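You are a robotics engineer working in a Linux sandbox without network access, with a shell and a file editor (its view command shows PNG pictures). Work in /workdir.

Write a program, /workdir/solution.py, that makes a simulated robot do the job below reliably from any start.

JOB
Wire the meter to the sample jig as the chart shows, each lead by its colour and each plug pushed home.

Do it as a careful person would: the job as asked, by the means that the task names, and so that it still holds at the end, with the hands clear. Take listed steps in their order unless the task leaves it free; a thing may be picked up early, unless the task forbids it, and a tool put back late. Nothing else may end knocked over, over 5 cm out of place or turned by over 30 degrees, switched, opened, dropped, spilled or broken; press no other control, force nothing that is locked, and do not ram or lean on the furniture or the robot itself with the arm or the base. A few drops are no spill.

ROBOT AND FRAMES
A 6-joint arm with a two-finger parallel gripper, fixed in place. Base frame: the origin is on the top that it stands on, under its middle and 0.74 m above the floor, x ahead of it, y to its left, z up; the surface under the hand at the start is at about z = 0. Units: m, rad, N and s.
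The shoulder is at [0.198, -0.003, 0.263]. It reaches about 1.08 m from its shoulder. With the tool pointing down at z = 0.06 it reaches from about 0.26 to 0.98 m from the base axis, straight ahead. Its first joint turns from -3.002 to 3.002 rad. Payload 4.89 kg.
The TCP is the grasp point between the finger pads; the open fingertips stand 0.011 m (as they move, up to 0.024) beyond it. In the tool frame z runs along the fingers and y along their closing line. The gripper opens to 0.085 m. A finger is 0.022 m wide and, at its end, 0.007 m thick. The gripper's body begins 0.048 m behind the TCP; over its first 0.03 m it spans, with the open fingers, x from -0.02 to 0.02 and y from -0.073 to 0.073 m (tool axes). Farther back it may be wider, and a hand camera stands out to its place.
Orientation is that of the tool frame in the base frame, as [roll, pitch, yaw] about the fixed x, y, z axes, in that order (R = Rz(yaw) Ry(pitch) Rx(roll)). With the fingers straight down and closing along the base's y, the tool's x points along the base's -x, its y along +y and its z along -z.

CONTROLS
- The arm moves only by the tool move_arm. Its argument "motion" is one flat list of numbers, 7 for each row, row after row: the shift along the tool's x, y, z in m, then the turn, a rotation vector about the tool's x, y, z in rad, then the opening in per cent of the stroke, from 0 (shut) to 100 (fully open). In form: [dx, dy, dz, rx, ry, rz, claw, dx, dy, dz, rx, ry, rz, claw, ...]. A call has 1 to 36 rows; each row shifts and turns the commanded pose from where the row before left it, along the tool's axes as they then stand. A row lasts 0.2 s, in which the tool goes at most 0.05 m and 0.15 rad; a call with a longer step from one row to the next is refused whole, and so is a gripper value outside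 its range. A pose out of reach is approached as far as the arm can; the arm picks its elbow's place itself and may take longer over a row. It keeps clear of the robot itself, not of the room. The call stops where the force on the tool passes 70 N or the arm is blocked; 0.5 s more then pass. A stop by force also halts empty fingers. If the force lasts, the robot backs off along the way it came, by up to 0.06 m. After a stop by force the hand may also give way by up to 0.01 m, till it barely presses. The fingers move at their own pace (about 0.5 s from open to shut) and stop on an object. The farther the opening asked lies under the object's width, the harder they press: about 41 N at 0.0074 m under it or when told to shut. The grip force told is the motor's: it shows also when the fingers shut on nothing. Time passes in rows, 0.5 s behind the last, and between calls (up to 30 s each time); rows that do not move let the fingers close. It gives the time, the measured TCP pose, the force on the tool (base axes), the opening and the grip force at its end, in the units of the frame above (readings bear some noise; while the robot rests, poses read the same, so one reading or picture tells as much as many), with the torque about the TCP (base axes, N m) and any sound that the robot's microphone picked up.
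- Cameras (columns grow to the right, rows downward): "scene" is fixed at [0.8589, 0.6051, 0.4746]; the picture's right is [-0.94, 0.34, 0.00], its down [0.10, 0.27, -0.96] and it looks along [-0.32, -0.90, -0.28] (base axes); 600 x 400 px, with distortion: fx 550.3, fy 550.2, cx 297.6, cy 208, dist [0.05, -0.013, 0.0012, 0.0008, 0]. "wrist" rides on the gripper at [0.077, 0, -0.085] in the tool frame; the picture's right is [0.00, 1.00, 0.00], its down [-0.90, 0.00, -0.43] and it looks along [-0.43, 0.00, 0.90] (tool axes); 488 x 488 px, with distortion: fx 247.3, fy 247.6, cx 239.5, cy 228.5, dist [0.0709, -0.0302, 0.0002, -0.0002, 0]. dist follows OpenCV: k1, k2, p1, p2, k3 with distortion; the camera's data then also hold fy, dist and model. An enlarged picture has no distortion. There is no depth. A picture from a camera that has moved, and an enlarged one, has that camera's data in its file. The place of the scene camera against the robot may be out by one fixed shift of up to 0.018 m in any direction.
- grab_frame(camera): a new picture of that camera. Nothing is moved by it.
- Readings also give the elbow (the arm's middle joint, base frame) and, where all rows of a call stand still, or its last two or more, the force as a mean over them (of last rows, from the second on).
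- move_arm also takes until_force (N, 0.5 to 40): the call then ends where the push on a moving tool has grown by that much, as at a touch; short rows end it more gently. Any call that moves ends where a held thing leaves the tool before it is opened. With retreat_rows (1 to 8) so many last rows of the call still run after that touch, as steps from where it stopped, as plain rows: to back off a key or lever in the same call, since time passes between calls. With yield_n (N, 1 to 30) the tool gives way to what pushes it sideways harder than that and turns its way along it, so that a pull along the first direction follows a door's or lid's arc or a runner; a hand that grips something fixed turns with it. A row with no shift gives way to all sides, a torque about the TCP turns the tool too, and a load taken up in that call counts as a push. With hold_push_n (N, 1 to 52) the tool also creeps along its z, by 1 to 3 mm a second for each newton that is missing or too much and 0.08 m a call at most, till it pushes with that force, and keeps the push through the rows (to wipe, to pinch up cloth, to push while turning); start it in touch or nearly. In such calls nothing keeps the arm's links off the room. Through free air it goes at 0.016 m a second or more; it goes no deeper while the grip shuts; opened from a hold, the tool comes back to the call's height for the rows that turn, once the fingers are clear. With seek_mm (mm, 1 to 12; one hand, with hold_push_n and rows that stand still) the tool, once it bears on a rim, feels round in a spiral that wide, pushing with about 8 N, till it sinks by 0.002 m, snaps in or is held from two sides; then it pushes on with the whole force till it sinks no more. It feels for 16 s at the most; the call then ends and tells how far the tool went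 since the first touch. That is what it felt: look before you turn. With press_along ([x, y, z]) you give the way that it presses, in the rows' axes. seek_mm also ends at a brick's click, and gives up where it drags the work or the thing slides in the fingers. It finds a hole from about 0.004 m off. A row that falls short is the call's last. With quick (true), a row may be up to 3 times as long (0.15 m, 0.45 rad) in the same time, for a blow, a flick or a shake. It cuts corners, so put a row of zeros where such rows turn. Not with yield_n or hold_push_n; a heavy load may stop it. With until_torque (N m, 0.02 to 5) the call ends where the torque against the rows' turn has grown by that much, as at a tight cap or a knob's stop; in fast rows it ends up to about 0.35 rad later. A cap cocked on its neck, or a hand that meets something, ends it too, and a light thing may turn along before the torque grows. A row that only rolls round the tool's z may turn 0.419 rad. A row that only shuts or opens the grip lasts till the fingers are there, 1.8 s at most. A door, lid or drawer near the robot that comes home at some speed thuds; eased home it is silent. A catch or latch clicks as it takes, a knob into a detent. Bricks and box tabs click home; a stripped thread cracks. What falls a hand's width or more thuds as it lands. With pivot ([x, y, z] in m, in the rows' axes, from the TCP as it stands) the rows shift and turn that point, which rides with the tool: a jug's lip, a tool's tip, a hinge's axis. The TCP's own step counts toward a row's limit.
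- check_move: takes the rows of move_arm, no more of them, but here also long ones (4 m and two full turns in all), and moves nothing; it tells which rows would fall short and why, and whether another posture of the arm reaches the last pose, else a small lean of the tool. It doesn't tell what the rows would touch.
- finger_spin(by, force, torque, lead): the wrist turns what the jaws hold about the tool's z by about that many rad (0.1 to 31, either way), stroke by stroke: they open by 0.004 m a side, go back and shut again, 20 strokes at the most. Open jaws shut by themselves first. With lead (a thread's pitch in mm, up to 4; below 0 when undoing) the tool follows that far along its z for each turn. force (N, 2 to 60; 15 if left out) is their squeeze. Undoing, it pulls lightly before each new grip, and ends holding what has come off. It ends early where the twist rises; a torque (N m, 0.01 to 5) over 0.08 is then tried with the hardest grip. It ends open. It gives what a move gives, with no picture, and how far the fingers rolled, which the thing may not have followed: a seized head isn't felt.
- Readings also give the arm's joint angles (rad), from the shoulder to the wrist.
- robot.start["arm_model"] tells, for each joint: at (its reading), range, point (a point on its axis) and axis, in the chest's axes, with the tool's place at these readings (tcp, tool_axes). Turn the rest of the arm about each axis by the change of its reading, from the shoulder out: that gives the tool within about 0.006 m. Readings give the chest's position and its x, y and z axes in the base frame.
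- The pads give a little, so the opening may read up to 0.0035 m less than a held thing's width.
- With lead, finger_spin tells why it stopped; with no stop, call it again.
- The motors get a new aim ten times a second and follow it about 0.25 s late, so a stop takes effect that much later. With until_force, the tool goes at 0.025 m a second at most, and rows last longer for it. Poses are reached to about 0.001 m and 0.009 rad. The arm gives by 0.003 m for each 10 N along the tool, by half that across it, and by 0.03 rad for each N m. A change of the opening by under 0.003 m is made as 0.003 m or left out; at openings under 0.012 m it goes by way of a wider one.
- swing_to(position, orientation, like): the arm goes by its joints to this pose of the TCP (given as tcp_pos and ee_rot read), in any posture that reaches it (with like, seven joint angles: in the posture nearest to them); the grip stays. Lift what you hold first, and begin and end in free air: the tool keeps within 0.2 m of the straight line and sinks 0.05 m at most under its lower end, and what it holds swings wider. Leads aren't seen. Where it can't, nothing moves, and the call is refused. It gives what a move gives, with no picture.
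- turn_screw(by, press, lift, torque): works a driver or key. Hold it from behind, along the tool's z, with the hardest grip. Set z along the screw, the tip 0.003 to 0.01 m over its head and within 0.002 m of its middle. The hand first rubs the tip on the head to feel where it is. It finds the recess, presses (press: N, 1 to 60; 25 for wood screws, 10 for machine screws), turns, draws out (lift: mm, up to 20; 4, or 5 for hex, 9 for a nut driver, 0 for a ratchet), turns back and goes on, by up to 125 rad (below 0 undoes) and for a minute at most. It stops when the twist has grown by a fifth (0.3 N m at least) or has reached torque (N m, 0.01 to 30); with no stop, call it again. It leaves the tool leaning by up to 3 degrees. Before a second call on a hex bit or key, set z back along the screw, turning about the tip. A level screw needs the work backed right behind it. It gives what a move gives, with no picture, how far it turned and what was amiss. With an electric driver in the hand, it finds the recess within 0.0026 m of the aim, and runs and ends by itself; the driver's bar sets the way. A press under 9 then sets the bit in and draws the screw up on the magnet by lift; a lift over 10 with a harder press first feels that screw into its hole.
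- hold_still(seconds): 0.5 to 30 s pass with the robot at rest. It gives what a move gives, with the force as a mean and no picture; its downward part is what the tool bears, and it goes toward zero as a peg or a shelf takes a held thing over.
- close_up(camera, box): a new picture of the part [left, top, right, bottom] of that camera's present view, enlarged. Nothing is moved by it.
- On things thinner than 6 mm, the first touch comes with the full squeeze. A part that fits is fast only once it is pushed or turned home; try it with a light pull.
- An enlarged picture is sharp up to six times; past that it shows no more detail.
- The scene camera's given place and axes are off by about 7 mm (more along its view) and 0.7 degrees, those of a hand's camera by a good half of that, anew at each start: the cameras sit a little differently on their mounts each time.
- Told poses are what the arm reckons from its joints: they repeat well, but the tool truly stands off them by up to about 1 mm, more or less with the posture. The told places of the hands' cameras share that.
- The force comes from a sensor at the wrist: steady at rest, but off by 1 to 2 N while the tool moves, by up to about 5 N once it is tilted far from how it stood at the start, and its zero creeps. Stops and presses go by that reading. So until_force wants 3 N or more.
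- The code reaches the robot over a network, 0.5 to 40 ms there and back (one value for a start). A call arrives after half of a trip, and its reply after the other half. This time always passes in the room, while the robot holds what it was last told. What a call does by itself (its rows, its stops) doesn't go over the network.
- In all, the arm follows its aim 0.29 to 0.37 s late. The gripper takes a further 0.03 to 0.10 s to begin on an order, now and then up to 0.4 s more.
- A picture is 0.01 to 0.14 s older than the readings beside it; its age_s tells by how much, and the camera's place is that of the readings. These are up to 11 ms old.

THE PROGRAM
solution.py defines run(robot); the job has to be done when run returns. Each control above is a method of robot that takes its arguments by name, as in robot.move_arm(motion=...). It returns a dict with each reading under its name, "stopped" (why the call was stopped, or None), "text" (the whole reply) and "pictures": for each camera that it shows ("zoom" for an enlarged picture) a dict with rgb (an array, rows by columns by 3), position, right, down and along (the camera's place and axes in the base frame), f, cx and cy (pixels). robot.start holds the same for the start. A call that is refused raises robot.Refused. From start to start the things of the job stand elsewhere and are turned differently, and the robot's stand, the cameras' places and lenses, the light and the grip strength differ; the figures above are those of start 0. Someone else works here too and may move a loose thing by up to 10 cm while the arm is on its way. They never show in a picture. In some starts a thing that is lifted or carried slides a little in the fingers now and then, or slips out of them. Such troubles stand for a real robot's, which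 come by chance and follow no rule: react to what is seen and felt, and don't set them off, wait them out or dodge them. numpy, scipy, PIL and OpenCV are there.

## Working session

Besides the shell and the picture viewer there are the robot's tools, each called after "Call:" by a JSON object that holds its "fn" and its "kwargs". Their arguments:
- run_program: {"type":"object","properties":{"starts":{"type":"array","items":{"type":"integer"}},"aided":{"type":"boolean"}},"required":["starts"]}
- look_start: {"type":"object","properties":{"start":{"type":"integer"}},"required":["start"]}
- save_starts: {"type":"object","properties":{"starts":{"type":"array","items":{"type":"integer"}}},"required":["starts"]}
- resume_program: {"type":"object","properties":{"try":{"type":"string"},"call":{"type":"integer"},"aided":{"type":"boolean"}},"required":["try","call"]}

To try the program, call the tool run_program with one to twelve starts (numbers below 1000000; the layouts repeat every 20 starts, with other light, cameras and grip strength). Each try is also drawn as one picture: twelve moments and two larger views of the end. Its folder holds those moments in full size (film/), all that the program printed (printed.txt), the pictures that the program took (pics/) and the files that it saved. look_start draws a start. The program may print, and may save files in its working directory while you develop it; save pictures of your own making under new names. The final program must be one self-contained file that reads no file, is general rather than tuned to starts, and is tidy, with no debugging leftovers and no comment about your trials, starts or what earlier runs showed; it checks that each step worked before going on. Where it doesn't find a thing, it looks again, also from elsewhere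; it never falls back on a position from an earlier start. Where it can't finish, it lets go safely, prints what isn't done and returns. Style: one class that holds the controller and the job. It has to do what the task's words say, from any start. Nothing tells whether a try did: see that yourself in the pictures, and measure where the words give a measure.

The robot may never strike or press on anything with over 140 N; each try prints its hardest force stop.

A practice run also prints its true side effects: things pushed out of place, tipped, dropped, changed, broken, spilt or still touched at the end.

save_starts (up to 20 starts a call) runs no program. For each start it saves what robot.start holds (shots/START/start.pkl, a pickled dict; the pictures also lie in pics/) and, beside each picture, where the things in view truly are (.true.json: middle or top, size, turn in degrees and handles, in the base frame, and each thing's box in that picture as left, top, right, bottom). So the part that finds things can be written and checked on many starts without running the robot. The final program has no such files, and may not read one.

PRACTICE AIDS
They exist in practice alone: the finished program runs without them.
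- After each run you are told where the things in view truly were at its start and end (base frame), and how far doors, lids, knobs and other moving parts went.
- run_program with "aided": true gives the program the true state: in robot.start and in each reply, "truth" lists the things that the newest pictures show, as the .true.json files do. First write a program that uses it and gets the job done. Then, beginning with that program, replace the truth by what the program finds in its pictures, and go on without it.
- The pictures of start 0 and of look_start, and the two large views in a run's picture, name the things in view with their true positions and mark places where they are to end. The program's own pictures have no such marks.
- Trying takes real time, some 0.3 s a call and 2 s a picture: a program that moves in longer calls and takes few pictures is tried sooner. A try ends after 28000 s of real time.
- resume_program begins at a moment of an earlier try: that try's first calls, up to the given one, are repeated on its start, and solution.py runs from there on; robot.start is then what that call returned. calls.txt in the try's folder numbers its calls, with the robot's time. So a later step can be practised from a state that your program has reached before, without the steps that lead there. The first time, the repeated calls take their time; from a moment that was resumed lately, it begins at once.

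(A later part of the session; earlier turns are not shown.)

Call:
{"fn": "run_program", "kwargs": {"starts": [43,45,49,50,53,54,55,57,42,46,48,52]}}

```text
start 43: the program ran to its end; ended at 925 s after 633 calls; force stops 0; side effects: none; picture: runs/024_start43/film.png
truly, at the start (base frame, m): red lead middle [0.519, -0.426, 0.003]; red plug middle [0.514, -0.694, 0.006], turned 179.0 degrees; red plug middle [0.526, -0.158, 0.006], turned -1.0 degrees; yellow lead middle [0.473, -0.365, 0.003]; yellow plug middle [0.468, -0.633, 0.006], turned -2.0 degrees; yellow plug middle [0.477, -0.097, 0.006], turned 180.0 degrees; blue lead middle [0.436, -0.466, 0.005]; blue plug middle [0.387, -0.727, 0.006], turned 179.0 degrees; blue plug middle [0.54, -0.221, 0.006], turned -32.0 degrees; black lead middle [0.391, -0.367, 0.003]; black plug middle [0.403, -0.633, 0.007], turned 178.0 degrees; black plug middle [0.406, -0.101, 0.007], turned 171.0 degrees; green lead middle [0.362, -0.359, 0.003]; green plug middle [0.352, -0.627, 0.007], turned -178.0 degrees; green plug middle [0.372, -0.091, 0.007], turned -121.0 degrees
truly, at the end (base frame, m): red lead middle [0.288, -0.507, 0.101]; red plug middle [0.279, -0.64, 0.062], turned -124.0 degrees; red plug middle [0.28, -0.34, 0.062], turned -6.0 degrees; yellow lead middle [0.256, -0.434, 0.092]; yellow plug middle [0.28, -0.595, 0.062], turned -150.0 degrees; yellow plug middle [0.28, -0.295, 0.062], turned 2.0 degrees; blue lead middle [0.217, -0.375, 0.09]; blue plug middle [0.28, -0.55, 0.062], turned 175.0 degrees; blue plug middle [0.28, -0.205, 0.062], turned -9.0 degrees; black lead middle [0.288, -0.326, 0.096]; black plug middle [0.28, -0.505, 0.062], turned 180.0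 degrees; black plug middle [0.28, -0.16, 0.062], turned -61.0 degrees; green lead middle [0.234, -0.372, 0.099]; green plug middle [0.28, -0.46, 0.062], turned -170.0 degrees; green plug middle [0.28, -0.25, 0.062], turned 136.0 degrees
seated 10 real 1310 {'red': 0, 'yellow': 0, 'blue': 0, 'green': 0, 'black': 0}

start 45: the program ran to its end; ended at 876 s after 622 calls; force stops 0; side effects: none; picture: runs/024_start45/film.png
truly, at the start (base frame, m): red lead middle [0.517, -0.543, 0.003]; red plug middle [0.524, -0.811, 0.007], turned -1.0 degrees; red plug middle [0.51, -0.275, 0.007], turned -169.0 degrees; yellow lead middle [0.554, -0.509, 0.003]; yellow plug middle [0.555, -0.777, 0.006], turned 0.0 degrees; yellow plug middle [0.553, -0.241, 0.006], turned -179.0 degrees; blue lead middle [0.536, -0.415, 0.003]; blue plug middle [0.583, -0.675, 0.006], turned 25.0 degrees; blue plug middle [0.528, -0.148, 0.007], turned -179.0 degrees; black lead middle [0.489, -0.423, 0.003]; black plug middle [0.486, -0.691, 0.007], turned -173.0 degrees; black plug middle [0.492, -0.155, 0.007], turned -177.0 degrees; green lead middle [0.456, -0.512, 0.003]; green plug middle [0.427, -0.778, 0.007], turned 168.0 degrees; green plug middle [0.473, -0.244, 0.007], turned -19.0 degrees
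truly, at the end (base frame, m): red lead middle [0.349, -0.51, 0.102]; red plug middle [0.38, -0.69, 0.062], turned -172.0 degrees; red plug middle [0.38, -0.39, 0.062], turned -64.0 degrees; yellow lead middle [0.408, -0.48, 0.075]; yellow plug middle [0.38, -0.645, 0.062], turned 178.0 degrees; yellow plug middle [0.38, -0.345, 0.062], turned -44.0 degrees; blue lead middle [0.376, -0.439, 0.098]; blue plug middle [0.38, -0.6, 0.062], turned -151.0 degrees; blue plug middle [0.38, -0.255, 0.062], turned 19.0 degrees; black lead middle [0.319, -0.377, 0.122]; black plug middle [0.38, -0.555, 0.062], turned -175.0 degrees; black plug middle [0.38, -0.21, 0.062], turned -51.0 degrees; green lead middle [0.401, -0.466, 0.072]; green plug middle [0.38, -0.51, 0.062], turned -177.0 degrees; green plug middle [0.38, -0.3, 0.062], turned -39.0 degrees
seated 10 real 1331 {'red': 0, 'yellow': 0, 'blue': 0, 'green': 0, 'black': 0}

start 49: the program ran to its end; ended at 986 s after 680 calls; force stops 0; side effects: none; picture: runs/024_start49/film.png
truly, at the start (base frame, m): red lead middle [0.549, -0.559, 0.003]; red plug middle [0.558, -0.827, 0.007], turned -7.0 degrees; red plug middle [0.539, -0.291, 0.007], turned -133.0 degrees; yellow lead middle [0.528, -0.487, 0.003]; yellow plug middle [0.528, -0.755, 0.006], turned -1.0 degrees; yellow plug middle [0.528, -0.219, 0.006], turned -179.0 degrees; blue lead middle [0.466, -0.565, 0.003]; blue plug middle [0.467, -0.833, 0.006], turned 0.0 degrees; blue plug middle [0.464, -0.297, 0.006], turned -179.0 degrees; black lead middle [0.436, -0.457, 0.003]; black plug middle [0.436, -0.725, 0.007], turned -173.0 degrees; black plug middle [0.436, -0.189, 0.007], turned -177.0 degrees; green lead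 middle [0.41, -0.556, 0.003]; green plug middle [0.415, -0.824, 0.007], turned -176.0 degrees; green plug middle [0.405, -0.288, 0.007], turned -38.0 degrees; wiring chart middle [0.011, -0.489, 0.133], turned 99.0 degrees
truly, at the end (base frame, m): red lead middle [0.334, -0.608, 0.095]; red plug middle [0.33, -0.74, 0.062], turned -114.0 degrees; red plug middle [0.33, -0.44, 0.062], turned -1.0 degrees; yellow lead middle [0.256, -0.559, 0.099]; yellow plug middle [0.33, -0.695, 0.062], turned -150.0 degrees; yellow plug middle [0.33, -0.395, 0.062], turned 8.0 degrees; blue lead middle [0.341, -0.47, 0.067]; blue plug middle [0.33, -0.65, 0.062], turned 169.0 degrees; blue plug middle [0.33, -0.305, 0.062], turned 19.0 degrees; black lead middle [0.328, -0.424, 0.107]; black plug middle [0.33, -0.605, 0.062], turned 178.0 degrees; black plug middle [0.33, -0.26, 0.062], turned -64.0 degrees; green lead middle [0.352, -0.514, 0.081]; green plug middle [0.33, -0.56, 0.062], turned -179.0 degrees; green plug middle [0.33, -0.35, 0.062], turned -39.0 degrees
seated 10 real 1552 {'red': 0, 'yellow': 0, 'blue': 0, 'green': 0, 'black': 0}

start 50: the program ran to its end; ended at 836 s after 600 calls; force stops 0; side effects: none; picture: runs/024_start50/film.png
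truly, at the start (base frame, m): red lead middle [0.517, -0.57, 0.003]; red plug middle [0.418, -0.807, 0.006], turned 146.0 degrees; red plug middle [0.511, -0.309, 0.006], turned 12.0 degrees; yellow lead middle [0.452, -0.535, 0.004]; yellow plug middle [0.463, -0.793, 0.007], turned -10.0 degrees; yellow plug middle [0.455, -0.276, 0.006], turned 168.0 degrees; blue lead middle [0.483, -0.458, 0.003]; blue plug middle [0.495, -0.723, 0.01], turned -171.0 degrees; blue plug middle [0.518, -0.193, 0.006], turned -12.0 degrees; black lead middle [0.357, -0.378, 0.003]; black plug middle [0.376, -0.642, 0.007], turned -167.0 degrees; black plug middle [0.321, -0.122, 0.007], turned 27.0 degrees; green lead middle [0.374, -0.461, 0.003]; green plug middle [0.372, -0.729, 0.007], turned -176.0 degrees; green plug middle [0.376, -0.193, 0.007], turned -9.0 degrees; wiring chart middle [-0.077, -0.543, 0.133], turned 68.0 degrees
truly, at the end (base frame, m): red lead middle [0.273, -0.565, 0.094]; red plug middle [0.279, -0.69, 0.062], turned -118.0 degrees; red plug middle [0.28, -0.39, 0.062], turned -9.0 degrees; yellow lead middle [0.314, -0.509, 0.053]; yellow plug middle [0.28, -0.645, 0.062], turned 169.0 degrees; yellow plug middle [0.28, -0.345, 0.062], turned -31.0 degrees; blue lead middle [0.283, -0.437, 0.094]; blue plug middle [0.28, -0.6, 0.062], turned -176.0 degrees; blue plug middle [0.28, -0.255, 0.062], turned 8.0 degrees; black lead middle [0.219, -0.388, 0.1]; black plug middle [0.28, -0.555, 0.062], turned -117.0 degrees; black plug middle [0.28, -0.21, 0.062], turned -3.0 degrees; green lead middle [0.286, -0.424, 0.061]; green plug middle [0.28, -0.51, 0.062], turned 179.0 degrees; green plug middle [0.28, -0.3, 0.062], turned 111.0 degrees
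seated 10 real 1290 {'red': 0, 'yellow': 0, 'blue': 0, 'green': 0, 'black': 0}

start 53: the program ran to its end; ended at 1086 s after 769 calls; force stops 0; side effects: none; picture: runs/024_start53/film.png
truly, at the start (base frame, m): red lead middle [0.518, -0.498, 0.003]; red plug middle [0.523, -0.766, 0.007], turned -7.0 degrees; red plug middle [0.513, -0.23, 0.007], turned -114.0 degrees; yellow lead middle [0.485, -0.412, 0.003]; yellow plug middle [0.492, -0.68, 0.006], turned 1.0 degrees; yellow plug middle [0.477, -0.144, 0.006], turned -178.0 degrees; blue lead middle [0.435, -0.413, 0.003]; blue plug middle [0.433, -0.681, 0.006], turned -1.0 degrees; blue plug middle [0.435, -0.145, 0.006], turned -180.0 degrees; black lead middle [0.374, -0.506, 0.003]; black plug middle [0.363, -0.774, 0.007], turned -176.0 degrees; black plug middle [0.386, -0.239, 0.007], turned -180.0 degrees; green lead middle [0.35, -0.431, 0.003]; green plug middle [0.331, -0.699, 0.007], turned 179.0 degrees; green plug middle [0.367, -0.164, 0.007], turned -43.0 degrees
truly, at the end (base frame, m): red lead middle [0.301, -0.478, 0.069]; red plug middle [0.28, -0.64, 0.062], turned 178.0 degrees; red plug middle [0.28, -0.34, 0.062], turned -60.0 degrees; yellow lead middle [0.28, -0.467, 0.09]; yellow plug middle [0.28, -0.595, 0.062], turned -146.0 degrees; yellow plug middle [0.28, -0.295, 0.062], turned 9.0 degrees; blue lead middle [0.221, -0.367, 0.097]; blue plug middle [0.28, -0.55, 0.062], turned 170.0 degrees; blue plug middle [0.28, -0.205, 0.062], turned -51.0 degrees; black lead middle [0.27, -0.353, 0.08]; black plug middle [0.28, -0.505, 0.062], turned -173.0 degrees; black plug middle [0.28, -0.16, 0.062], turned -161.0 degrees; green lead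 middle [0.285, -0.392, 0.101]; green plug middle [0.28, -0.46, 0.062], turned 175.0 degrees; green plug middle [0.28, -0.25, 0.062], turned -114.0 degrees
seated 10 real 1566 {'red': 0, 'yellow': 0, 'blue': 0, 'green': 0, 'black': 1}

start 54: the program ran to its end; ended at 922 s after 669 calls; force stops 0; side effects: none; picture: runs/024_start54/film.png
truly, at the start (base frame, m): red lead middle [0.596, -0.504, 0.003]; red plug middle [0.589, -0.772, 0.007], turned -10.0 degrees; red plug middle [0.602, -0.236, 0.007], turned -117.0 degrees; yellow lead middle [0.555, -0.435, 0.003]; yellow plug middle [0.555, -0.703, 0.006], turned -1.0 degrees; yellow plug middle [0.555, -0.167, 0.006], turned -179.0 degrees; blue lead middle [0.521, -0.45, 0.003]; blue plug middle [0.521, -0.718, 0.006], turned -1.0 degrees; blue plug middle [0.521, -0.182, 0.006], turned -179.0 degrees; black lead middle [0.504, -0.558, 0.003]; black plug middle [0.502, -0.827, 0.007], turned -175.0 degrees; black plug middle [0.511, -0.29, 0.007], turned 179.0 degrees; green lead middle [0.472, -0.449, 0.003]; green plug middle [0.473, -0.717, 0.007], turned -176.0 degrees; green plug middle [0.469, -0.181, 0.007], turned -35.0 degrees
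truly, at the end (base frame, m): red lead middle [0.379, -0.563, 0.095]; red plug middle [0.38, -0.69, 0.062], turned -117.0 degrees; red plug middle [0.38, -0.39, 0.062], turned 2.0 degrees; yellow lead middle [0.304, -0.5, 0.089]; yellow plug middle [0.381, -0.645, 0.069], turned -153.0 degrees; yellow plug middle [0.38, -0.345, 0.062], turned 7.0 degrees; blue lead middle [0.409, -0.432, 0.077]; blue plug middle [0.38, -0.6, 0.062], turned -118.0 degrees; blue plug middle [0.38, -0.255, 0.062], turned 3.0 degrees; black lead middle [0.389, -0.417, 0.092]; black plug middle [0.38, -0.555, 0.062], turned -179.0 degrees; black plug middle [0.38, -0.21, 0.062], turned -113.0 degrees; green lead middle [0.393, -0.435, 0.079]; green plug middle [0.38, -0.51, 0.062], turned -126.0 degrees; green plug middle [0.38, -0.3, 0.062], turned 7.0 degrees
seated 10 real 1482 {'red': 1, 'yellow': 1, 'blue': 0, 'green': 0, 'black': 0}

start 55: the program ran to its end; ended at 959 s after 665 calls; force stops 0; side effects: none; picture: runs/024_start55/film.png
truly, at the start (base frame, m): red lead middle [0.576, -0.354, 0.003]; red plug middle [0.588, -0.622, 0.007], turned -6.0 degrees; red plug middle [0.564, -0.086, 0.007], turned -113.0 degrees; yellow lead middle [0.555, -0.435, 0.003]; yellow plug middle [0.555, -0.703, 0.006], turned -1.0 degrees; yellow plug middle [0.555, -0.167, 0.006], turned -179.0 degrees; blue lead middle [0.521, -0.45, 0.003]; blue plug middle [0.521, -0.718, 0.006], turned -1.0 degrees; blue plug middle [0.521, -0.182, 0.006], turned -179.0 degrees; black lead middle [0.488, -0.435, 0.003]; black plug middle [0.488, -0.703, 0.007], turned -174.0 degrees; black plug middle [0.488, -0.167, 0.007], turned -177.0 degrees; green lead middle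 [0.456, -0.477, 0.003]; green plug middle [0.453, -0.745, 0.007], turned -177.0 degrees; green plug middle [0.458, -0.209, 0.007], turned -36.0 degrees; wiring chart middle [0.079, -0.448, 0.133], turned 79.0 degrees
truly, at the end (base frame, m): red lead middle [0.397, -0.528, 0.058]; red plug middle [0.38, -0.69, 0.062], turned 126.0 degrees; red plug middle [0.38, -0.39, 0.062], turned 1.0 degrees; yellow lead middle [0.306, -0.501, 0.12]; yellow plug middle [0.38, -0.645, 0.062], turned -153.0 degrees; yellow plug middle [0.38, -0.345, 0.062], turned 8.0 degrees; blue lead middle [0.372, -0.423, 0.092]; blue plug middle [0.38, -0.6, 0.062], turned 172.0 degrees; blue plug middle [0.38, -0.255, 0.064], turned -53.0 degrees; black lead middle [0.368, -0.379, 0.09]; black plug middle [0.38, -0.555, 0.062], turned -175.0 degrees; black plug middle [0.38, -0.21, 0.062], turned -40.0 degrees; green lead middle [0.347, -0.44, 0.103]; green plug middle [0.38, -0.51, 0.062], turned 175.0 degrees; green plug middle [0.38, -0.3, 0.062], turned 152.0 degrees
seated 10 real 1471 {'red': 0, 'yellow': 0, 'blue': 1, 'green': 0, 'black': 0}

start 57: the program ran to its end; ended at 964 s after 689 calls; force stops 0; side effects: none; picture: runs/024_start57/film.png
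truly, at the start (base frame, m): red lead middle [0.607, -0.478, 0.003]; red plug middle [0.615, -0.746, 0.007], turned -7.0 degrees; red plug middle [0.599, -0.21, 0.007], turned -114.0 degrees; yellow lead middle [0.553, -0.276, 0.003]; yellow plug middle [0.549, -0.544, 0.006], turned -1.0 degrees; yellow plug middle [0.555, -0.008, 0.006], turned 180.0 degrees; blue lead middle [0.518, -0.462, 0.003]; blue plug middle [0.504, -0.729, 0.006], turned -3.0 degrees; blue plug middle [0.531, -0.194, 0.006], turned 178.0 degrees; black lead middle [0.454, -0.427, 0.003]; black plug middle [0.412, -0.692, 0.006], turned -18.0 degrees; black plug middle [0.489, -0.162, 0.006], turned 171.0 degrees; green lead middle [0.48, -0.33, 0.003]; green plug middle [0.446, -0.596, 0.007], turned -180.0 degrees; green plug middle [0.515, -0.064, 0.007], turned -154.0 degrees
truly, at the end (base frame, m): red lead middle [0.344, -0.418, 0.099]; red plug middle [0.38, -0.59, 0.062], turned 178.0 degrees; red plug middle [0.38, -0.29, 0.062], turned -58.0 degrees; yellow lead middle [0.388, -0.392, 0.062]; yellow plug middle [0.38, -0.545, 0.062], turned 136.0 degrees; yellow plug middle [0.38, -0.245, 0.062], turned 11.0 degrees; blue lead middle [0.319, -0.337, 0.103]; blue plug middle [0.38, -0.5, 0.066], turned 173.0 degrees; blue plug middle [0.38, -0.155, 0.062], turned 29.0 degrees; black lead middle [0.388, -0.314, 0.081]; black plug middle [0.38, -0.455, 0.062], turned -179.0 degrees; black plug middle [0.38, -0.11, 0.062], turned -115.0 degrees; green lead middle [0.403, -0.296, 0.075]; green plug middle [0.38, -0.41, 0.062], turned 180.0 degrees; green plug middle [0.38, -0.2, 0.062], turned 17.0 degrees
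seated 10 real 1528 {'red': 0, 'yellow': 0, 'blue': 0, 'green': 1, 'black': 0}

start 42: the program ran to its end; ended at 990 s after 679 calls; force stops 0; side effects: none; picture: runs/024_start42/film.png
truly, at the start (base frame, m): red lead middle [0.574, -0.362, 0.003]; red plug middle [0.613, -0.612, 0.006], turned 166.0 degrees; red plug middle [0.522, -0.109, 0.006], turned -1.0 degrees; yellow lead middle [0.567, -0.462, 0.004]; yellow plug middle [0.568, -0.727, 0.006], turned -180.0 degrees; yellow plug middle [0.572, -0.199, 0.006], turned 12.0 degrees; blue lead middle [0.624, -0.506, 0.002]; blue plug middle [0.587, -0.761, 0.006], turned -173.0 degrees; blue plug middle [0.612, -0.272, 0.006], turned 41.0 degrees; black lead middle [0.464, -0.549, 0.003]; black plug middle [0.434, -0.815, 0.007], turned -24.0 degrees; black plug middle [0.494, -0.283, 0.007], turned 178.0 degrees; green lead middle [0.442, -0.401, 0.003]; green plug middle [0.479, -0.664, 0.007], turned -164.0 degrees; green plug middle [0.428, -0.134, 0.006], turned 2.0 degrees; wiring chart middle [0.084, -0.481, 0.133], turned 83.0 degrees
truly, at the end (base frame, m): red lead middle [0.397, -0.523, 0.06]; red plug middle [0.38, -0.69, 0.062], turned 139.0 degrees; red plug middle [0.38, -0.39, 0.062], turned -1.0 degrees; yellow lead middle [0.307, -0.509, 0.093]; yellow plug middle [0.38, -0.645, 0.062], turned -118.0 degrees; yellow plug middle [0.38, -0.345, 0.062], turned -11.0 degrees; blue lead middle [0.398, -0.462, 0.076]; blue plug middle [0.38, -0.6, 0.062], turned 180.0 degrees; blue plug middle [0.38, -0.255, 0.062], turned -117.0 degrees; black lead middle [0.39, -0.411, 0.088]; black plug middle [0.38, -0.555, 0.062], turned -176.0 degrees; black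 plug middle [0.38, -0.21, 0.062], turned -49.0 degrees; green lead middle [0.383, -0.349, 0.1]; green plug middle [0.38, -0.51, 0.062], turned -176.0 degrees; green plug middle [0.38, -0.3, 0.062], turned -66.0 degrees
seated 10 real 1552 {'red': 0, 'yellow': 0, 'blue': 0, 'green': 0, 'black': 2}

start 46: the program ran to its end; ended at 941 s after 674 calls; force stops 0; side effects: none; picture: runs/024_start46/film.png
truly, at the start (base frame, m): red lead middle [0.592, -0.413, 0.003]; red plug middle [0.588, -0.681, 0.007], turned -13.0 degrees; red plug middle [0.596, -0.145, 0.007], turned -100.0 degrees; yellow lead middle [0.577, -0.328, 0.003]; yellow plug middle [0.566, -0.596, 0.006], turned -3.0 degrees; yellow plug middle [0.587, -0.06, 0.006], turned 178.0 degrees; blue lead middle [0.538, -0.306, 0.003]; blue plug middle [0.551, -0.573, 0.006], turned 5.0 degrees; blue plug middle [0.538, -0.038, 0.006], turned 180.0 degrees; black lead middle [0.503, -0.331, 0.003]; black plug middle [0.501, -0.594, 0.007], turned 6.0 degrees; black plug middle [0.506, -0.067, 0.007], turned -177.0 degrees; green lead middle [0.508, -0.439, 0.004]; green plug middle [0.55, -0.702, 0.006], turned 13.0 degrees; green plug middle [0.46, -0.179, 0.006], turned -178.0 degrees
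truly, at the end (base frame, m): red lead middle [0.363, -0.464, 0.096]; red plug middle [0.38, -0.59, 0.062], turned -127.0 degrees; red plug middle [0.38, -0.29, 0.062], turned 2.0 degrees; yellow lead middle [0.37, -0.42, 0.086]; yellow plug middle [0.38, -0.545, 0.062], turned -150.0 degrees; yellow plug middle [0.38, -0.245, 0.062], turned 7.0 degrees; blue lead middle [0.4, -0.331, 0.083]; blue plug middle [0.38, -0.5, 0.062], turned -133.0 degrees; blue plug middle [0.38, -0.155, 0.062], turned -3.0 degrees; black lead middle [0.319, -0.276, 0.11]; black plug middle [0.38, -0.455, 0.062], turned 177.0 degrees; black plug middle [0.38, -0.11, 0.062], turned -44.0 degrees; green lead middle [0.337, -0.338, 0.086]; green plug middle [0.38, -0.41, 0.062], turned 172.0 degrees; green plug middle [0.38, -0.2, 0.062], turned 14.0 degrees
seated 10 real 1382 {'red': 0, 'yellow': 0, 'blue': 0, 'green': 0, 'black': 0}

start 48: the program ran to its end; ended at 815 s after 575 calls; force stops 0; side effects: none; picture: runs/024_start48/film.png
truly, at the start (base frame, m): red lead middle [0.507, -0.527, 0.003]; red plug middle [0.499, -0.795, 0.007], turned -10.0 degrees; red plug middle [0.515, -0.259, 0.007], turned -117.0 degrees; yellow lead middle [0.462, -0.474, 0.003]; yellow plug middle [0.462, -0.742, 0.006], turned -1.0 degrees; yellow plug middle [0.462, -0.206, 0.006], turned -179.0 degrees; blue lead middle [0.399, -0.412, 0.003]; blue plug middle [0.406, -0.68, 0.006], turned 1.0 degrees; blue plug middle [0.392, -0.144, 0.006], turned -178.0 degrees; black lead middle [0.358, -0.578, 0.003]; black plug middle [0.344, -0.841, 0.007], turned 8.0 degrees; black plug middle [0.383, -0.314, 0.007], turned 177.0 degrees; green lead middle [0.348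, -0.48, 0.004]; green plug middle [0.38, -0.742, 0.006], turned -163.0 degrees; green plug middle [0.356, -0.214, 0.006], turned 2.0 degrees; wiring chart middle [-0.029, -0.547, 0.133], turned 86.0 degrees
truly, at the end (base frame, m): red lead middle [0.212, -0.602, 0.102]; red plug middle [0.28, -0.74, 0.062], turned -127.0 degrees; red plug middle [0.28, -0.44, 0.062], turned -1.0 degrees; yellow lead middle [0.207, -0.554, 0.126]; yellow plug middle [0.28, -0.695, 0.062], turned -149.0 degrees; yellow plug middle [0.28, -0.395, 0.062], turned 0.0 degrees; blue lead middle [0.26, -0.493, 0.09]; blue plug middle [0.28, -0.65, 0.062], turned -135.0 degrees; blue plug middle [0.28, -0.305, 0.062], turned 9.0 degrees; black lead middle [0.289, -0.454, 0.087]; black plug middle [0.28, -0.605, 0.062], turned 178.0 degrees; black plug middle [0.28, -0.26, 0.062], turned 83.0 degrees; green lead middle [0.257, -0.495, 0.106]; green plug middle [0.28, -0.56, 0.062], turned -144.0 degrees; green plug middle [0.28, -0.35, 0.062], turned 6.0 degrees
seated 10 real 1204 {'red': 0, 'yellow': 0, 'blue': 0, 'green': 0, 'black': 0}

start 52: the program ran to its end; ended at 1023 s after 718 calls; force stops 0; side effects: none; picture: runs/024_start52/film.png
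truly, at the start (base frame, m): red lead middle [0.529, -0.534, 0.003]; red plug middle [0.507, -0.801, 0.007], turned -18.0 degrees; red plug middle [0.551, -0.267, 0.007], turned -84.0 degrees; yellow lead middle [0.522, -0.414, 0.003]; yellow plug middle [0.513, -0.682, 0.006], turned -3.0 degrees; yellow plug middle [0.529, -0.146, 0.006], turned 179.0 degrees; blue lead middle [0.481, -0.417, 0.003]; blue plug middle [0.469, -0.685, 0.006], turned -3.0 degrees; blue plug middle [0.493, -0.15, 0.006], turned 178.0 degrees; black lead middle [0.447, -0.549, 0.005]; black plug middle [0.415, -0.784, 0.006], turned 26.0 degrees; black plug middle [0.424, -0.328, 0.006], turned -138.0 degrees; green lead middle [0.416, -0.472, 0.003]; green plug middle [0.436, -0.739, 0.007], turned 180.0 degrees; green plug middle [0.397, -0.204, 0.007], turned 0.0 degrees
truly, at the end (base frame, m): red lead middle [0.356, -0.544, 0.07]; red plug middle [0.33, -0.69, 0.062], turned -124.0 degrees; red plug middle [0.33, -0.39, 0.062], turned 2.0 degrees; yellow lead middle [0.35, -0.5, 0.057]; yellow plug middle [0.33, -0.645, 0.062], turned -177.0 degrees; yellow plug middle [0.33, -0.345, 0.062], turned 9.0 degrees; blue lead middle [0.344, -0.431, 0.075]; blue plug middle [0.33, -0.6, 0.062], turned -132.0 degrees; blue plug middle [0.33, -0.255, 0.062], turned 9.0 degrees; black lead middle [0.34, -0.416, 0.091]; black plug middle [0.33, -0.555, 0.062], turned -172.0 degrees; black plug middle [0.33, -0.21, 0.062], turned -156.0 degrees; green lead middle [0.366, -0.418, 0.083]; green plug middle [0.33, -0.51, 0.062], turned -179.0 degrees; green plug middle [0.33, -0.3, 0.062], turned 132.0 degrees
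seated 10 real 1668 {'red': 0, 'yellow': 0, 'blue': 0, 'green': 1, 'black': 1}
```

```bash
cd /workdir && for s in 54 55 57; do echo == $s; grep -E "Setback|!!|Stopped|pull|press 3 |press 50| enter | touch |> " runs/024_start$s/log.txt | sed -E 's/, grip\(.*\)\)//' | cut -c1-130; done
```

```text
== 54
   62 #50 > plug_in (yellow([295 176   6] h0 p0) {'socket': 6}
   88 #68 enter 10 12.1 [0.3 0.4 0. ] False
   93 #72 touch 0.004 0.0092 6.1 [1.7, -2.3, 1.5]
   98 #75 press 50 0.0072 0.1 [4.7, 1.7, 48.0] True
  100 #76 press 3 0.0072 0.1 [2.5, -4.7, 2.3] True
  137 #102 > plug_in (yellow([-268  189    6] h159 p0) {'socket': 1}
  174 #128 enter 10 12.4 [0.  0.2 0. ] False
  178 #132 touch 0.004 0.0092 5.1 [1.7, -2.2, 1.5]
  183 #135 press 50 0.0067 2.2 [6.4, 5.9, 48.9] True
  185 #136 press 3 0.0067 2.3 [3.0, -4.4, 1.4] True
  190 #141 touch 0.004 0.01 8.0 [1.5, -2.2, 1.2]
  195 #144 press 50 0.0056 7.9 [5.8, 6.4, 49.7] True
  197 #145 press 3 0.0056 8.0 [1.3, -2.3, 1.7] True
  202 #150 touch 0.004 0.01 5.7 [1.6, -2.0, 1.2]
  207 #155 pull 0.0076 [2.4, -2.5, -8.3] -0.0034514839955165494
  212 #159 Setback: the yellow plug sticks fast but may be short of home.
  213 #161 !! ['out of reach, approached as far as the arm can: row 3 (row 3: joint 3 at its end (1 is at the shoulder); short by 
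  215 #162 Setback: there is no free way for the arm.
  216 #164 !! ['out of reach, approached as far as the arm can: row 1 (row 1: joint 3 at its end (1 is at the shoulder); short by 
  217 #164 > draw_out (red) 
  217 #164 Setback: a red plug wasn't found.
  219 #166 !! ['out of reach, approached as far as the arm can: row 1 (row 1: joint 3 at its end (1 is at the shoulder); short by 
  220 #167 Setback: there is no free way for the arm.
  221 #169 !! ['out of reach, approached as far as the arm can: row 1 (row 1: joint 3 at its end (1 is at the shoulder); short by 
  239 #184 > plug_in (green([282  90   6] h0 p0) {'socket': 7}
  266 #202 enter 10 10.6 [0.2 0.2 0. ] False
  270 #206 touch 0.004 0.0092 6.2 [1.8, -2.2, 1.1]
  275 #209 press 50 0.0072 -0.7 [1.8, 5.4, 48.3] True
  277 #210 press 3 0.0072 -0.8 [0.7, -1.5, 5.1] True
  311 #236 > plug_in (green([-291  101    6] h169 p0) {'socket': 4}
  347 #262 enter 10 9.8 [0. 0. 0.] False
  352 #266 touch 0.004 0.0089 7.6 [1.6, -2.2, 1.5]
  357 #269 press 50 0.0072 0.4 [5.8, -0.1, 48.5] True
  358 #270 press 3 0.0072 0.5 [4.2, -7.7, 1.9] True
  396 #296 > shift_plug (blue([-280  142    6] h179 p0) 
  408 #303 > lay_down (held(blue f=[-15.3   0.   22.1] tilt=89.8), blue([-280  155    6] h-180 p0)) 
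  443 #329 > plug_in (blue([279 143   6] h0 p0) {'socket': 8}
  480 #355 enter 10 11.2 [0.4 0.2 0. ] False
  485 #359 touch 0.004 0.0089 7.5 [1.7, -1.9, 1.1]
  489 #362 press 50 0.0072 0.6 [5.4, 1.2, 48.9] True
  491 #363 press 3 0.0072 0.6 [4.5, -3.2, 1.6] True
  526 #389 > plug_in (blue([-229  154    6] h156 p0) {'socket': 2}
  563 #415 enter 10 10.7 [0. 0. 0.] False
  568 #419 touch 0.004 0.0092 6.3 [1.1, -1.9, 1.1]
  572 #422 press 50 0.0072 1.0 [5.9, 5.5, 50.1] True
  574 #423 press 3 0.0072 1.1 [2.9, -4.3, 1.7] True
  613 #449 > plug_in (black([-388  122    6] h-178 p0) {'socket': 3}
  649 #471 enter 10 10.3 [0.1 0.2 0. ] False
  653 #475 touch 0.004 0.0089 7.4 [1.6, -2.2, 1.3]
  658 #478 press 50 0.0072 -1.1 [2.6, 5.3, 49.8] True
  660 #479 press 3 0.0072 -1.0 [1.7, -3.7, 1.7] True
  693 #505 > plug_in (black([185 107   6] h-6 p0) {'socket': 9}
  719 #521 enter 10 10.5 [0.4 0.5 0. ] False
  723 #525 touch 0.004 0.0092 8.6 [1.7, -2.2, 1.2]
  728 #528 press 50 0.0067 0.6 [3.7, 1.2, 46.5] True
  730 #529 press 3 0.0072 0.5 [1.5, -1.9, 2.3] True
  764 #555 > plug_in (red([226 223   6] h1 p0) {'socket': 5}
  800 #581 enter 10 7.1 [0. 0. 0.] False
  803 #582 enter 16 10.2 [0. 0. 0.] False
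  808 #586 touch 0.004 0.0089 7.4 [1.6, -1.7, 1.2]
  813 #589 press 50 0.0072 -0.8 [0.9, 3.8, 48.3] True
  815 #590 press 3 0.0072 -0.9 [0.9, -1.7, 5.1] True
  849 #616 > plug_in (red([-317  220    6] h141 p0) {'socket': 0}
  885 #642 enter 10 12.4 [-0.2  0.4  0. ] False
  890 #646 touch 0.004 0.0089 4.5 [1.4, -1.8, 1.4]
  895 #649 press 50 0.0072 1.7 [5.3, 9.0, 49.4] True
  896 #650 press 3 0.0072 1.8 [4.3, -3.0, 2.0] True
== 55
   65 #50 > plug_in (red([376 185   6] h-2 p0) {'socket': 5}
   93 #68 enter 10 10.7 [ 0. -0.  0.] False
   98 #72 touch 0.004 0.0092 5.7 [1.5, -2.3, 1.4]
  103 #75 press 50 0.0073 -0.7 [2.2, 3.8, 49.2] True
  105 #76 press 3 0.0073 -0.6 [1.4, -2.2, 2.7] True
  141 #102 > plug_in (red([-199  221    6] h153 p0) {'socket': 0}
  169 #120 enter 10 8.8 [-0.3  0.1  0. ] False
  174 #124 touch 0.004 0.0092 7.6 [2.2, -2.1, 1.5]
  178 #127 press 50 0.0076 0.0 [5.4, 8.9, 49.3] True
  180 #128 press 3 0.0076 -0.1 [1.9, -2.0, 4.4] True
  217 #154 > plug_in (yellow([295 176   6] h0 p0) {'socket': 6}
  244 #172 enter 10 13.5 [0.3 0.3 0. ] False
  249 #176 touch 0.004 0.0095 6.0 [1.7, -2.4, 1.3]
  254 #179 press 50 0.0076 -0.9 [3.4, 3.9, 50.8] True
  256 #180 press 3 0.0076 -0.5 [2.0, -2.6, 4.7] True
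  292 #206 > plug_in (yellow([-270  188    6] h160 p0) {'socket': 1}
  319 #224 enter 10 11.1 [-0.2  0.2  0. ] False
  324 #228 touch 0.004 0.0095 6.6 [1.5, -2.1, 1.2]
  328 #231 press 50 0.0073 -0.7 [1.2, 5.4, 52.2] True
  330 #232 press 3 0.0073 -0.7 [-1.3, -2.4, 4.6] True
  366 #258 > plug_in (black([-265  108    6] h-179 p0) {'socket': 3}
  403 #280 enter 10 0.7 [0. 0. 0.] False
  431 #297 enter 10 17.1 [0.1 0.1 0. ] True
  436 #301 touch 0.004 0.0095 0.3 [1.2, -1.1, 6.2]
  441 #304 press 50 0.0076 -0.3 [2.9, 8.6, 50.2] True
  442 #305 press 3 0.0076 -0.2 [1.4, -1.8, 1.8] True
  477 #331 > plug_in (black([293 117   6] h9 p0) {'socket': 9}
  504 #347 enter 10 15.0 [0.5 0.2 0. ] True
  509 #351 touch 0.004 0.0092 2.3 [1.8, -1.7, 1.1]
  513 #354 press 50 0.0073 -0.7 [0.7, 3.4, 48.8] True
  515 #355 press 3 0.0073 -0.6 [0.3, -1.3, 2.6] True
  552 #381 > plug_in (blue([-280  141    6] h-179 p0) {'socket': 2}
  579 #399 enter 10 10.4 [-0.2  0.1  0. ] False
  584 #403 touch 0.004 0.0095 6.3 [1.4, -1.9, 0.8]
  589 #406 press 50 0.0076 -0.4 [3.4, 5.9, 48.6] True
  591 #407 press 3 0.0073 -0.1 [1.2, -2.0, 1.2] True
  626 #433 > plug_in (blue([269 153   6] h26 p0) {'socket': 8}
  654 #451 enter 10 13.1 [0.2 0.6 0. ] False
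  659 #455 touch 0.004 0.0092 7.2 [1.7, -2.6, 0.8]
  664 #458 press 50 0.0073 -2.1 [-4.0, 2.3, 50.9] True
  666 #459 press 3 0.0073 -1.8 [-2.3, -1.9, 6.3] True
  671 #464 touch 0.004 0.0101 9.7 [2.1, -1.4, 1.5]
  676 #467 press 50 0.0036 8.4 [0.3, 0.3, 48.6] True
  678 #468 press 3 0.0028 9.4 [0.9, -2.0, 2.4] True
  683 #473 touch 0.004 0.0095 4.8 [2.1, -2.5, 2.1]
  688 #478 pull 0.0067 [0.9, -2.2, -8.4] -0.002855757715933646
  694 #482 Setback: the blue plug sticks fast but may be short of home.
  727 #506 > shift_plug (green([253  79   6] h0 p0) 
  741 #513 > lay_down (held(green f=[ -0.6 -15.2  27.2] tilt=-167.3), green([253 115   6] h0 p0)) 
  779 #539 > plug_in (green([-303   73    6] h-179 p0) {'socket': 4}
  817 #565 enter 10 -1.2 [0. 0. 0.] False
  846 #586 enter 10 8.0 [-0.2  0.1  0. ] False
  851 #590 touch 0.004 0.0095 8.5 [2.7, -1.8, 1.3]
  856 #593 press 50 0.0073 -0.8 [3.6, 10.1, 51.0] True
  858 #594 press 3 0.0073 -0.7 [1.7, 0.5, 3.1] True
  891 #620 > plug_in (green([218 101   6] h5 p0) {'socket': 7}
  918 #638 enter 10 9.4 [0.1 0.2 0. ] False
  922 #642 touch 0.004 0.0095 8.5 [1.5, -1.9, 0.9]
  927 #645 press 50 0.0076 -0.6 [1.8, 2.9, 52.2] True
  929 #646 press 3 0.0073 -0.5 [1.1, -1.1, 3.8] True
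== 57
   64 #50 > plug_in (yellow([353 175   6] h0 p0) {'socket': 6}
   91 #68 enter 10 10.8 [0.4 0.6 0. ] False
   96 #72 touch 0.004 0.0097 6.1 [0.1, 0.0, 0.4]
  101 #75 press 50 0.0073 -0.6 [6.0, 1.6, 50.9] True
  102 #76 press 3 0.0073 -0.3 [3.4, -2.5, 3.4] True
  137 #102 > plug_in (yellow([-224  176    6] h160 p0) {'socket': 1}
  163 #120 enter 10 10.4 [0.3 0.3 0. ] False
  168 #124 touch 0.004 0.0097 5.2 [0.3, -0.9, 1.7]
  173 #127 press 50 0.0077 -0.6 [1.6, 6.3, 50.1] True
  175 #128 press 3 0.0077 -0.5 [1.3, -1.1, 3.2] True
  212 #154 > plug_in (blue([-391  124    6] h-177 p0) {'socket': 2}
  238 #172 enter 10 12.1 [0.7 0.3 0. ] False
  243 #176 touch 0.004 0.0097 4.1 [-0.4, -0.5, 2.8]
  247 #179 press 50 0.0077 -0.9 [3.1, 1.6, 50.0] True
  249 #180 press 3 0.0077 2.7 [0.0, -2.2, 4.8] True
  254 #185 touch 0.004 0.0092 4.1 [0.1, -1.7, 1.3]
  259 #188 press 50 0.0077 -0.2 [1.7, 2.0, 50.4] True
  260 #189 press 3 0.0077 1.5 [0.5, -3.6, 2.7] True
  294 #215 > plug_in (blue([185 156   6] h6 p0) {'socket': 8}
  321 #233 enter 10 10.7 [0.6 0.3 0. ] False
  325 #237 touch 0.004 0.0097 6.4 [0.1, -0.7, 0.8]
  330 #240 press 50 0.0077 -0.3 [5.3, 2.5, 49.9] True
  332 #241 press 3 0.0077 -0.5 [6.3, 0.0, 0.7] True
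  364 #264 > plug_in (red([-407  235    6] h178 p0) {'socket': 0}
  391 #282 enter 10 10.6 [0.5 0.2 0. ] False
  396 #286 touch 0.004 0.0092 4.6 [-0.1, -0.1, 1.1]
  401 #289 press 50 0.0073 -1.0 [4.2, 6.8, 50.3] True
  402 #290 press 3 0.0073 -0.8 [2.2, -2.5, 3.1] True
  437 #316 > plug_in (red([145 223   6] h34 p0) {'socket': 5}
  464 #334 enter 10 12.3 [0.4 0.3 0. ] False
  468 #338 touch 0.004 0.0092 4.3 [0.0, -0.3, 0.5]
  473 #341 press 50 0.0077 -0.7 [4.5, 4.6, 50.5] True
  475 #342 press 3 0.0077 -0.4 [2.3, -1.5, 3.4] True
  508 #368 > plug_in (black([-353   29    6] h-162 p0) {'socket': 3}
  546 #390 enter 10 13.4 [0. 0. 0.] False
  550 #394 touch 0.004 0.0092 3.2 [-0.3, 0.2, 5.0]
  555 #397 press 50 0.0077 -0.8 [0.8, 8.9, 49.4] True
  557 #398 press 3 0.0077 -0.8 [-0.2, -0.6, 1.3] True
  590 #424 > plug_in (black([161  72   6] h-8 p0) {'socket': 9}
  615 #440 enter 10 12.0 [0.4 0.4 0. ] False
  619 #444 touch 0.004 0.0097 4.8 [0.4, -0.3, 0.6]
  624 #447 press 50 0.0077 -0.5 [3.1, 3.6, 50.3] True
  626 #448 press 3 0.0077 -0.5 [1.3, 2.1, 1.9] True
  658 #474 > shift_plug (green([-258   64    6] h-173 p0) 
  672 #481 > lay_down (held(green f=[-0.2 15.5 26.1] tilt=-140.8), green([-266  115    6] h180 p0)) 
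  711 #507 > plug_in (green([-266  117    6] h178 p0) {'socket': 4}
  739 #525 enter 10 11.1 [0.3 0.5 0. ] False
  744 #529 touch 0.004 0.0092 7.1 [0.2, -0.2, 1.1]
  748 #532 press 50 0.0077 -0.7 [5.1, 5.4, 49.5] True
  750 #533 press 3 0.0073 -0.6 [4.9, -3.4, 0.9] True
  783 #559 > plug_in (green([305 139   6] h5 p0) {'socket': 7}
  810 #577 enter 10 10.7 [0.4 0.3 0. ] False
  815 #581 touch 0.004 0.0097 6.7 [0.3, -0.5, 0.7]
  820 #584 press 50 0.0073 1.5 [4.8, 2.8, 50.5] False
  822 #585 press 3 0.0073 3.0 [2.5, -2.1, 0.9] False
  827 #590 touch 0.004 0.0084 7.9 [0.3, -0.9, 0.8]
  831 #593 press 50 0.0073 1.6 [5.0, 2.2, 50.6] False
  833 #594 press 3 0.0073 2.9 [3.0, -1.6, 1.0] False
  838 #599 touch 0.004 0.0084 8.2 [0.1, -0.5, 0.7]
  844 #604 pull 0.0128 [1.6, -0.7, -4.2] -0.002686116944815145
  845 #605 pull 0.0128 [0.7, -0.7, 0.1] 0.002769639620795711
  846 #606 pull 0.0128 [0.3, -0.7, 0.1] 0.006569639620795709
  848 #607 pull 0.0128 [0.5, -0.7, -0.5] 0.011669518295647163
  854 #611 Setback: the green plug slipped out.
  890 #636 > plug_in (green([146 191   6] h115 p0) {'socket': 7}
  926 #662 enter 10 10.3 [0. 0. 0.] False
  931 #666 touch 0.004 0.0092 6.5 [0.8, -0.9, 0.5]
  936 #669 press 50 0.0073 -0.4 [5.9, 2.7, 47.7] True
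  938 #670 press 3 0.0073 -0.4 [5.8, -0.6, 0.9] True
```

```bash
cd /workdir; grep -E "Setback|!!|Stopped|pull" runs/024_start*/log.txt | cut -c10-190
```

```text
start42/log.txt:  671 #468 !! ['stopped in row 3: the held thing left the tool; the commanded pose is now the measured one']
start42/log.txt:  672 #468 Setback: the black plug slipped out.
start42/log.txt:  722 #500 !! ['stopped in row 4: the held thing left the tool; the commanded pose is now the measured one']
start42/log.txt:  723 #500 Setback: the arm was stopped on its way.
start52/log.txt:  571 #410 !! ['stopped in row 3: the held thing left the tool; the commanded pose is now the measured one']
start52/log.txt:  572 #410 Setback: the black plug slipped out.
start52/log.txt:  721 #512 pull 0.006 [7.2, -5.3, -11.1] -0.0034091730277386045
start52/log.txt:  726 #516 Setback: the green plug sticks fast but may be short of home.
start53/log.txt:  303 #212 Setback: the black plug didn't go in.
start54/log.txt:  207 #155 pull 0.0076 [2.4, -2.5, -8.3] -0.0034514839955165494
start54/log.txt:  212 #159 Setback: the yellow plug sticks fast but may be short of home.
start54/log.txt:  213 #161 !! ['out of reach, approached as far as the arm can: row 3 (row 3: joint 3 at its end (1 is at the shoulder); short by 0.014 m and 0.0 rad)']
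start54/log.txt:  215 #162 Setback: there is no free way for the arm.
start54/log.txt:  216 #164 !! ['out of reach, approached as far as the arm can: row 1 (row 1: joint 3 at its end (1 is at the shoulder); short by 0.01 m and 0.0 rad)']
start54/log.txt:  217 #164 Setback: a red plug wasn't found.
start54/log.txt:  219 #166 !! ['out of reach, approached as far as the arm can: row 1 (row 1: joint 3 at its end (1 is at the shoulder); short by 0.012 m and 0.0 rad)']
start54/log.txt:  220 #167 Setback: there is no free way for the arm.
start54/log.txt:  221 #169 !! ['out of reach, approached as far as the arm can: row 1 (row 1: joint 3 at its end (1 is at the shoulder); short by 0.012 m and 0.0 rad)']
start55/log.txt:  688 #478 pull 0.0067 [0.9, -2.2, -8.4] -0.002855757715933646
start55/log.txt:  694 #482 Setback: the blue plug sticks fast but may be short of home.
start57/log.txt:  844 #604 pull 0.0128 [1.6, -0.7, -4.2] -0.002686116944815145
start57/log.txt:  845 #605 pull 0.0128 [0.7, -0.7, 0.1] 0.002769639620795711
start57/log.txt:  846 #606 pull 0.0128 [0.3, -0.7, 0.1] 0.006569639620795709
start57/log.txt:  848 #607 pull 0.0128 [0.5, -0.7, -0.5] 0.011669518295647163
start57/log.txt:  854 #611 Setback: the green plug slipped out.
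```

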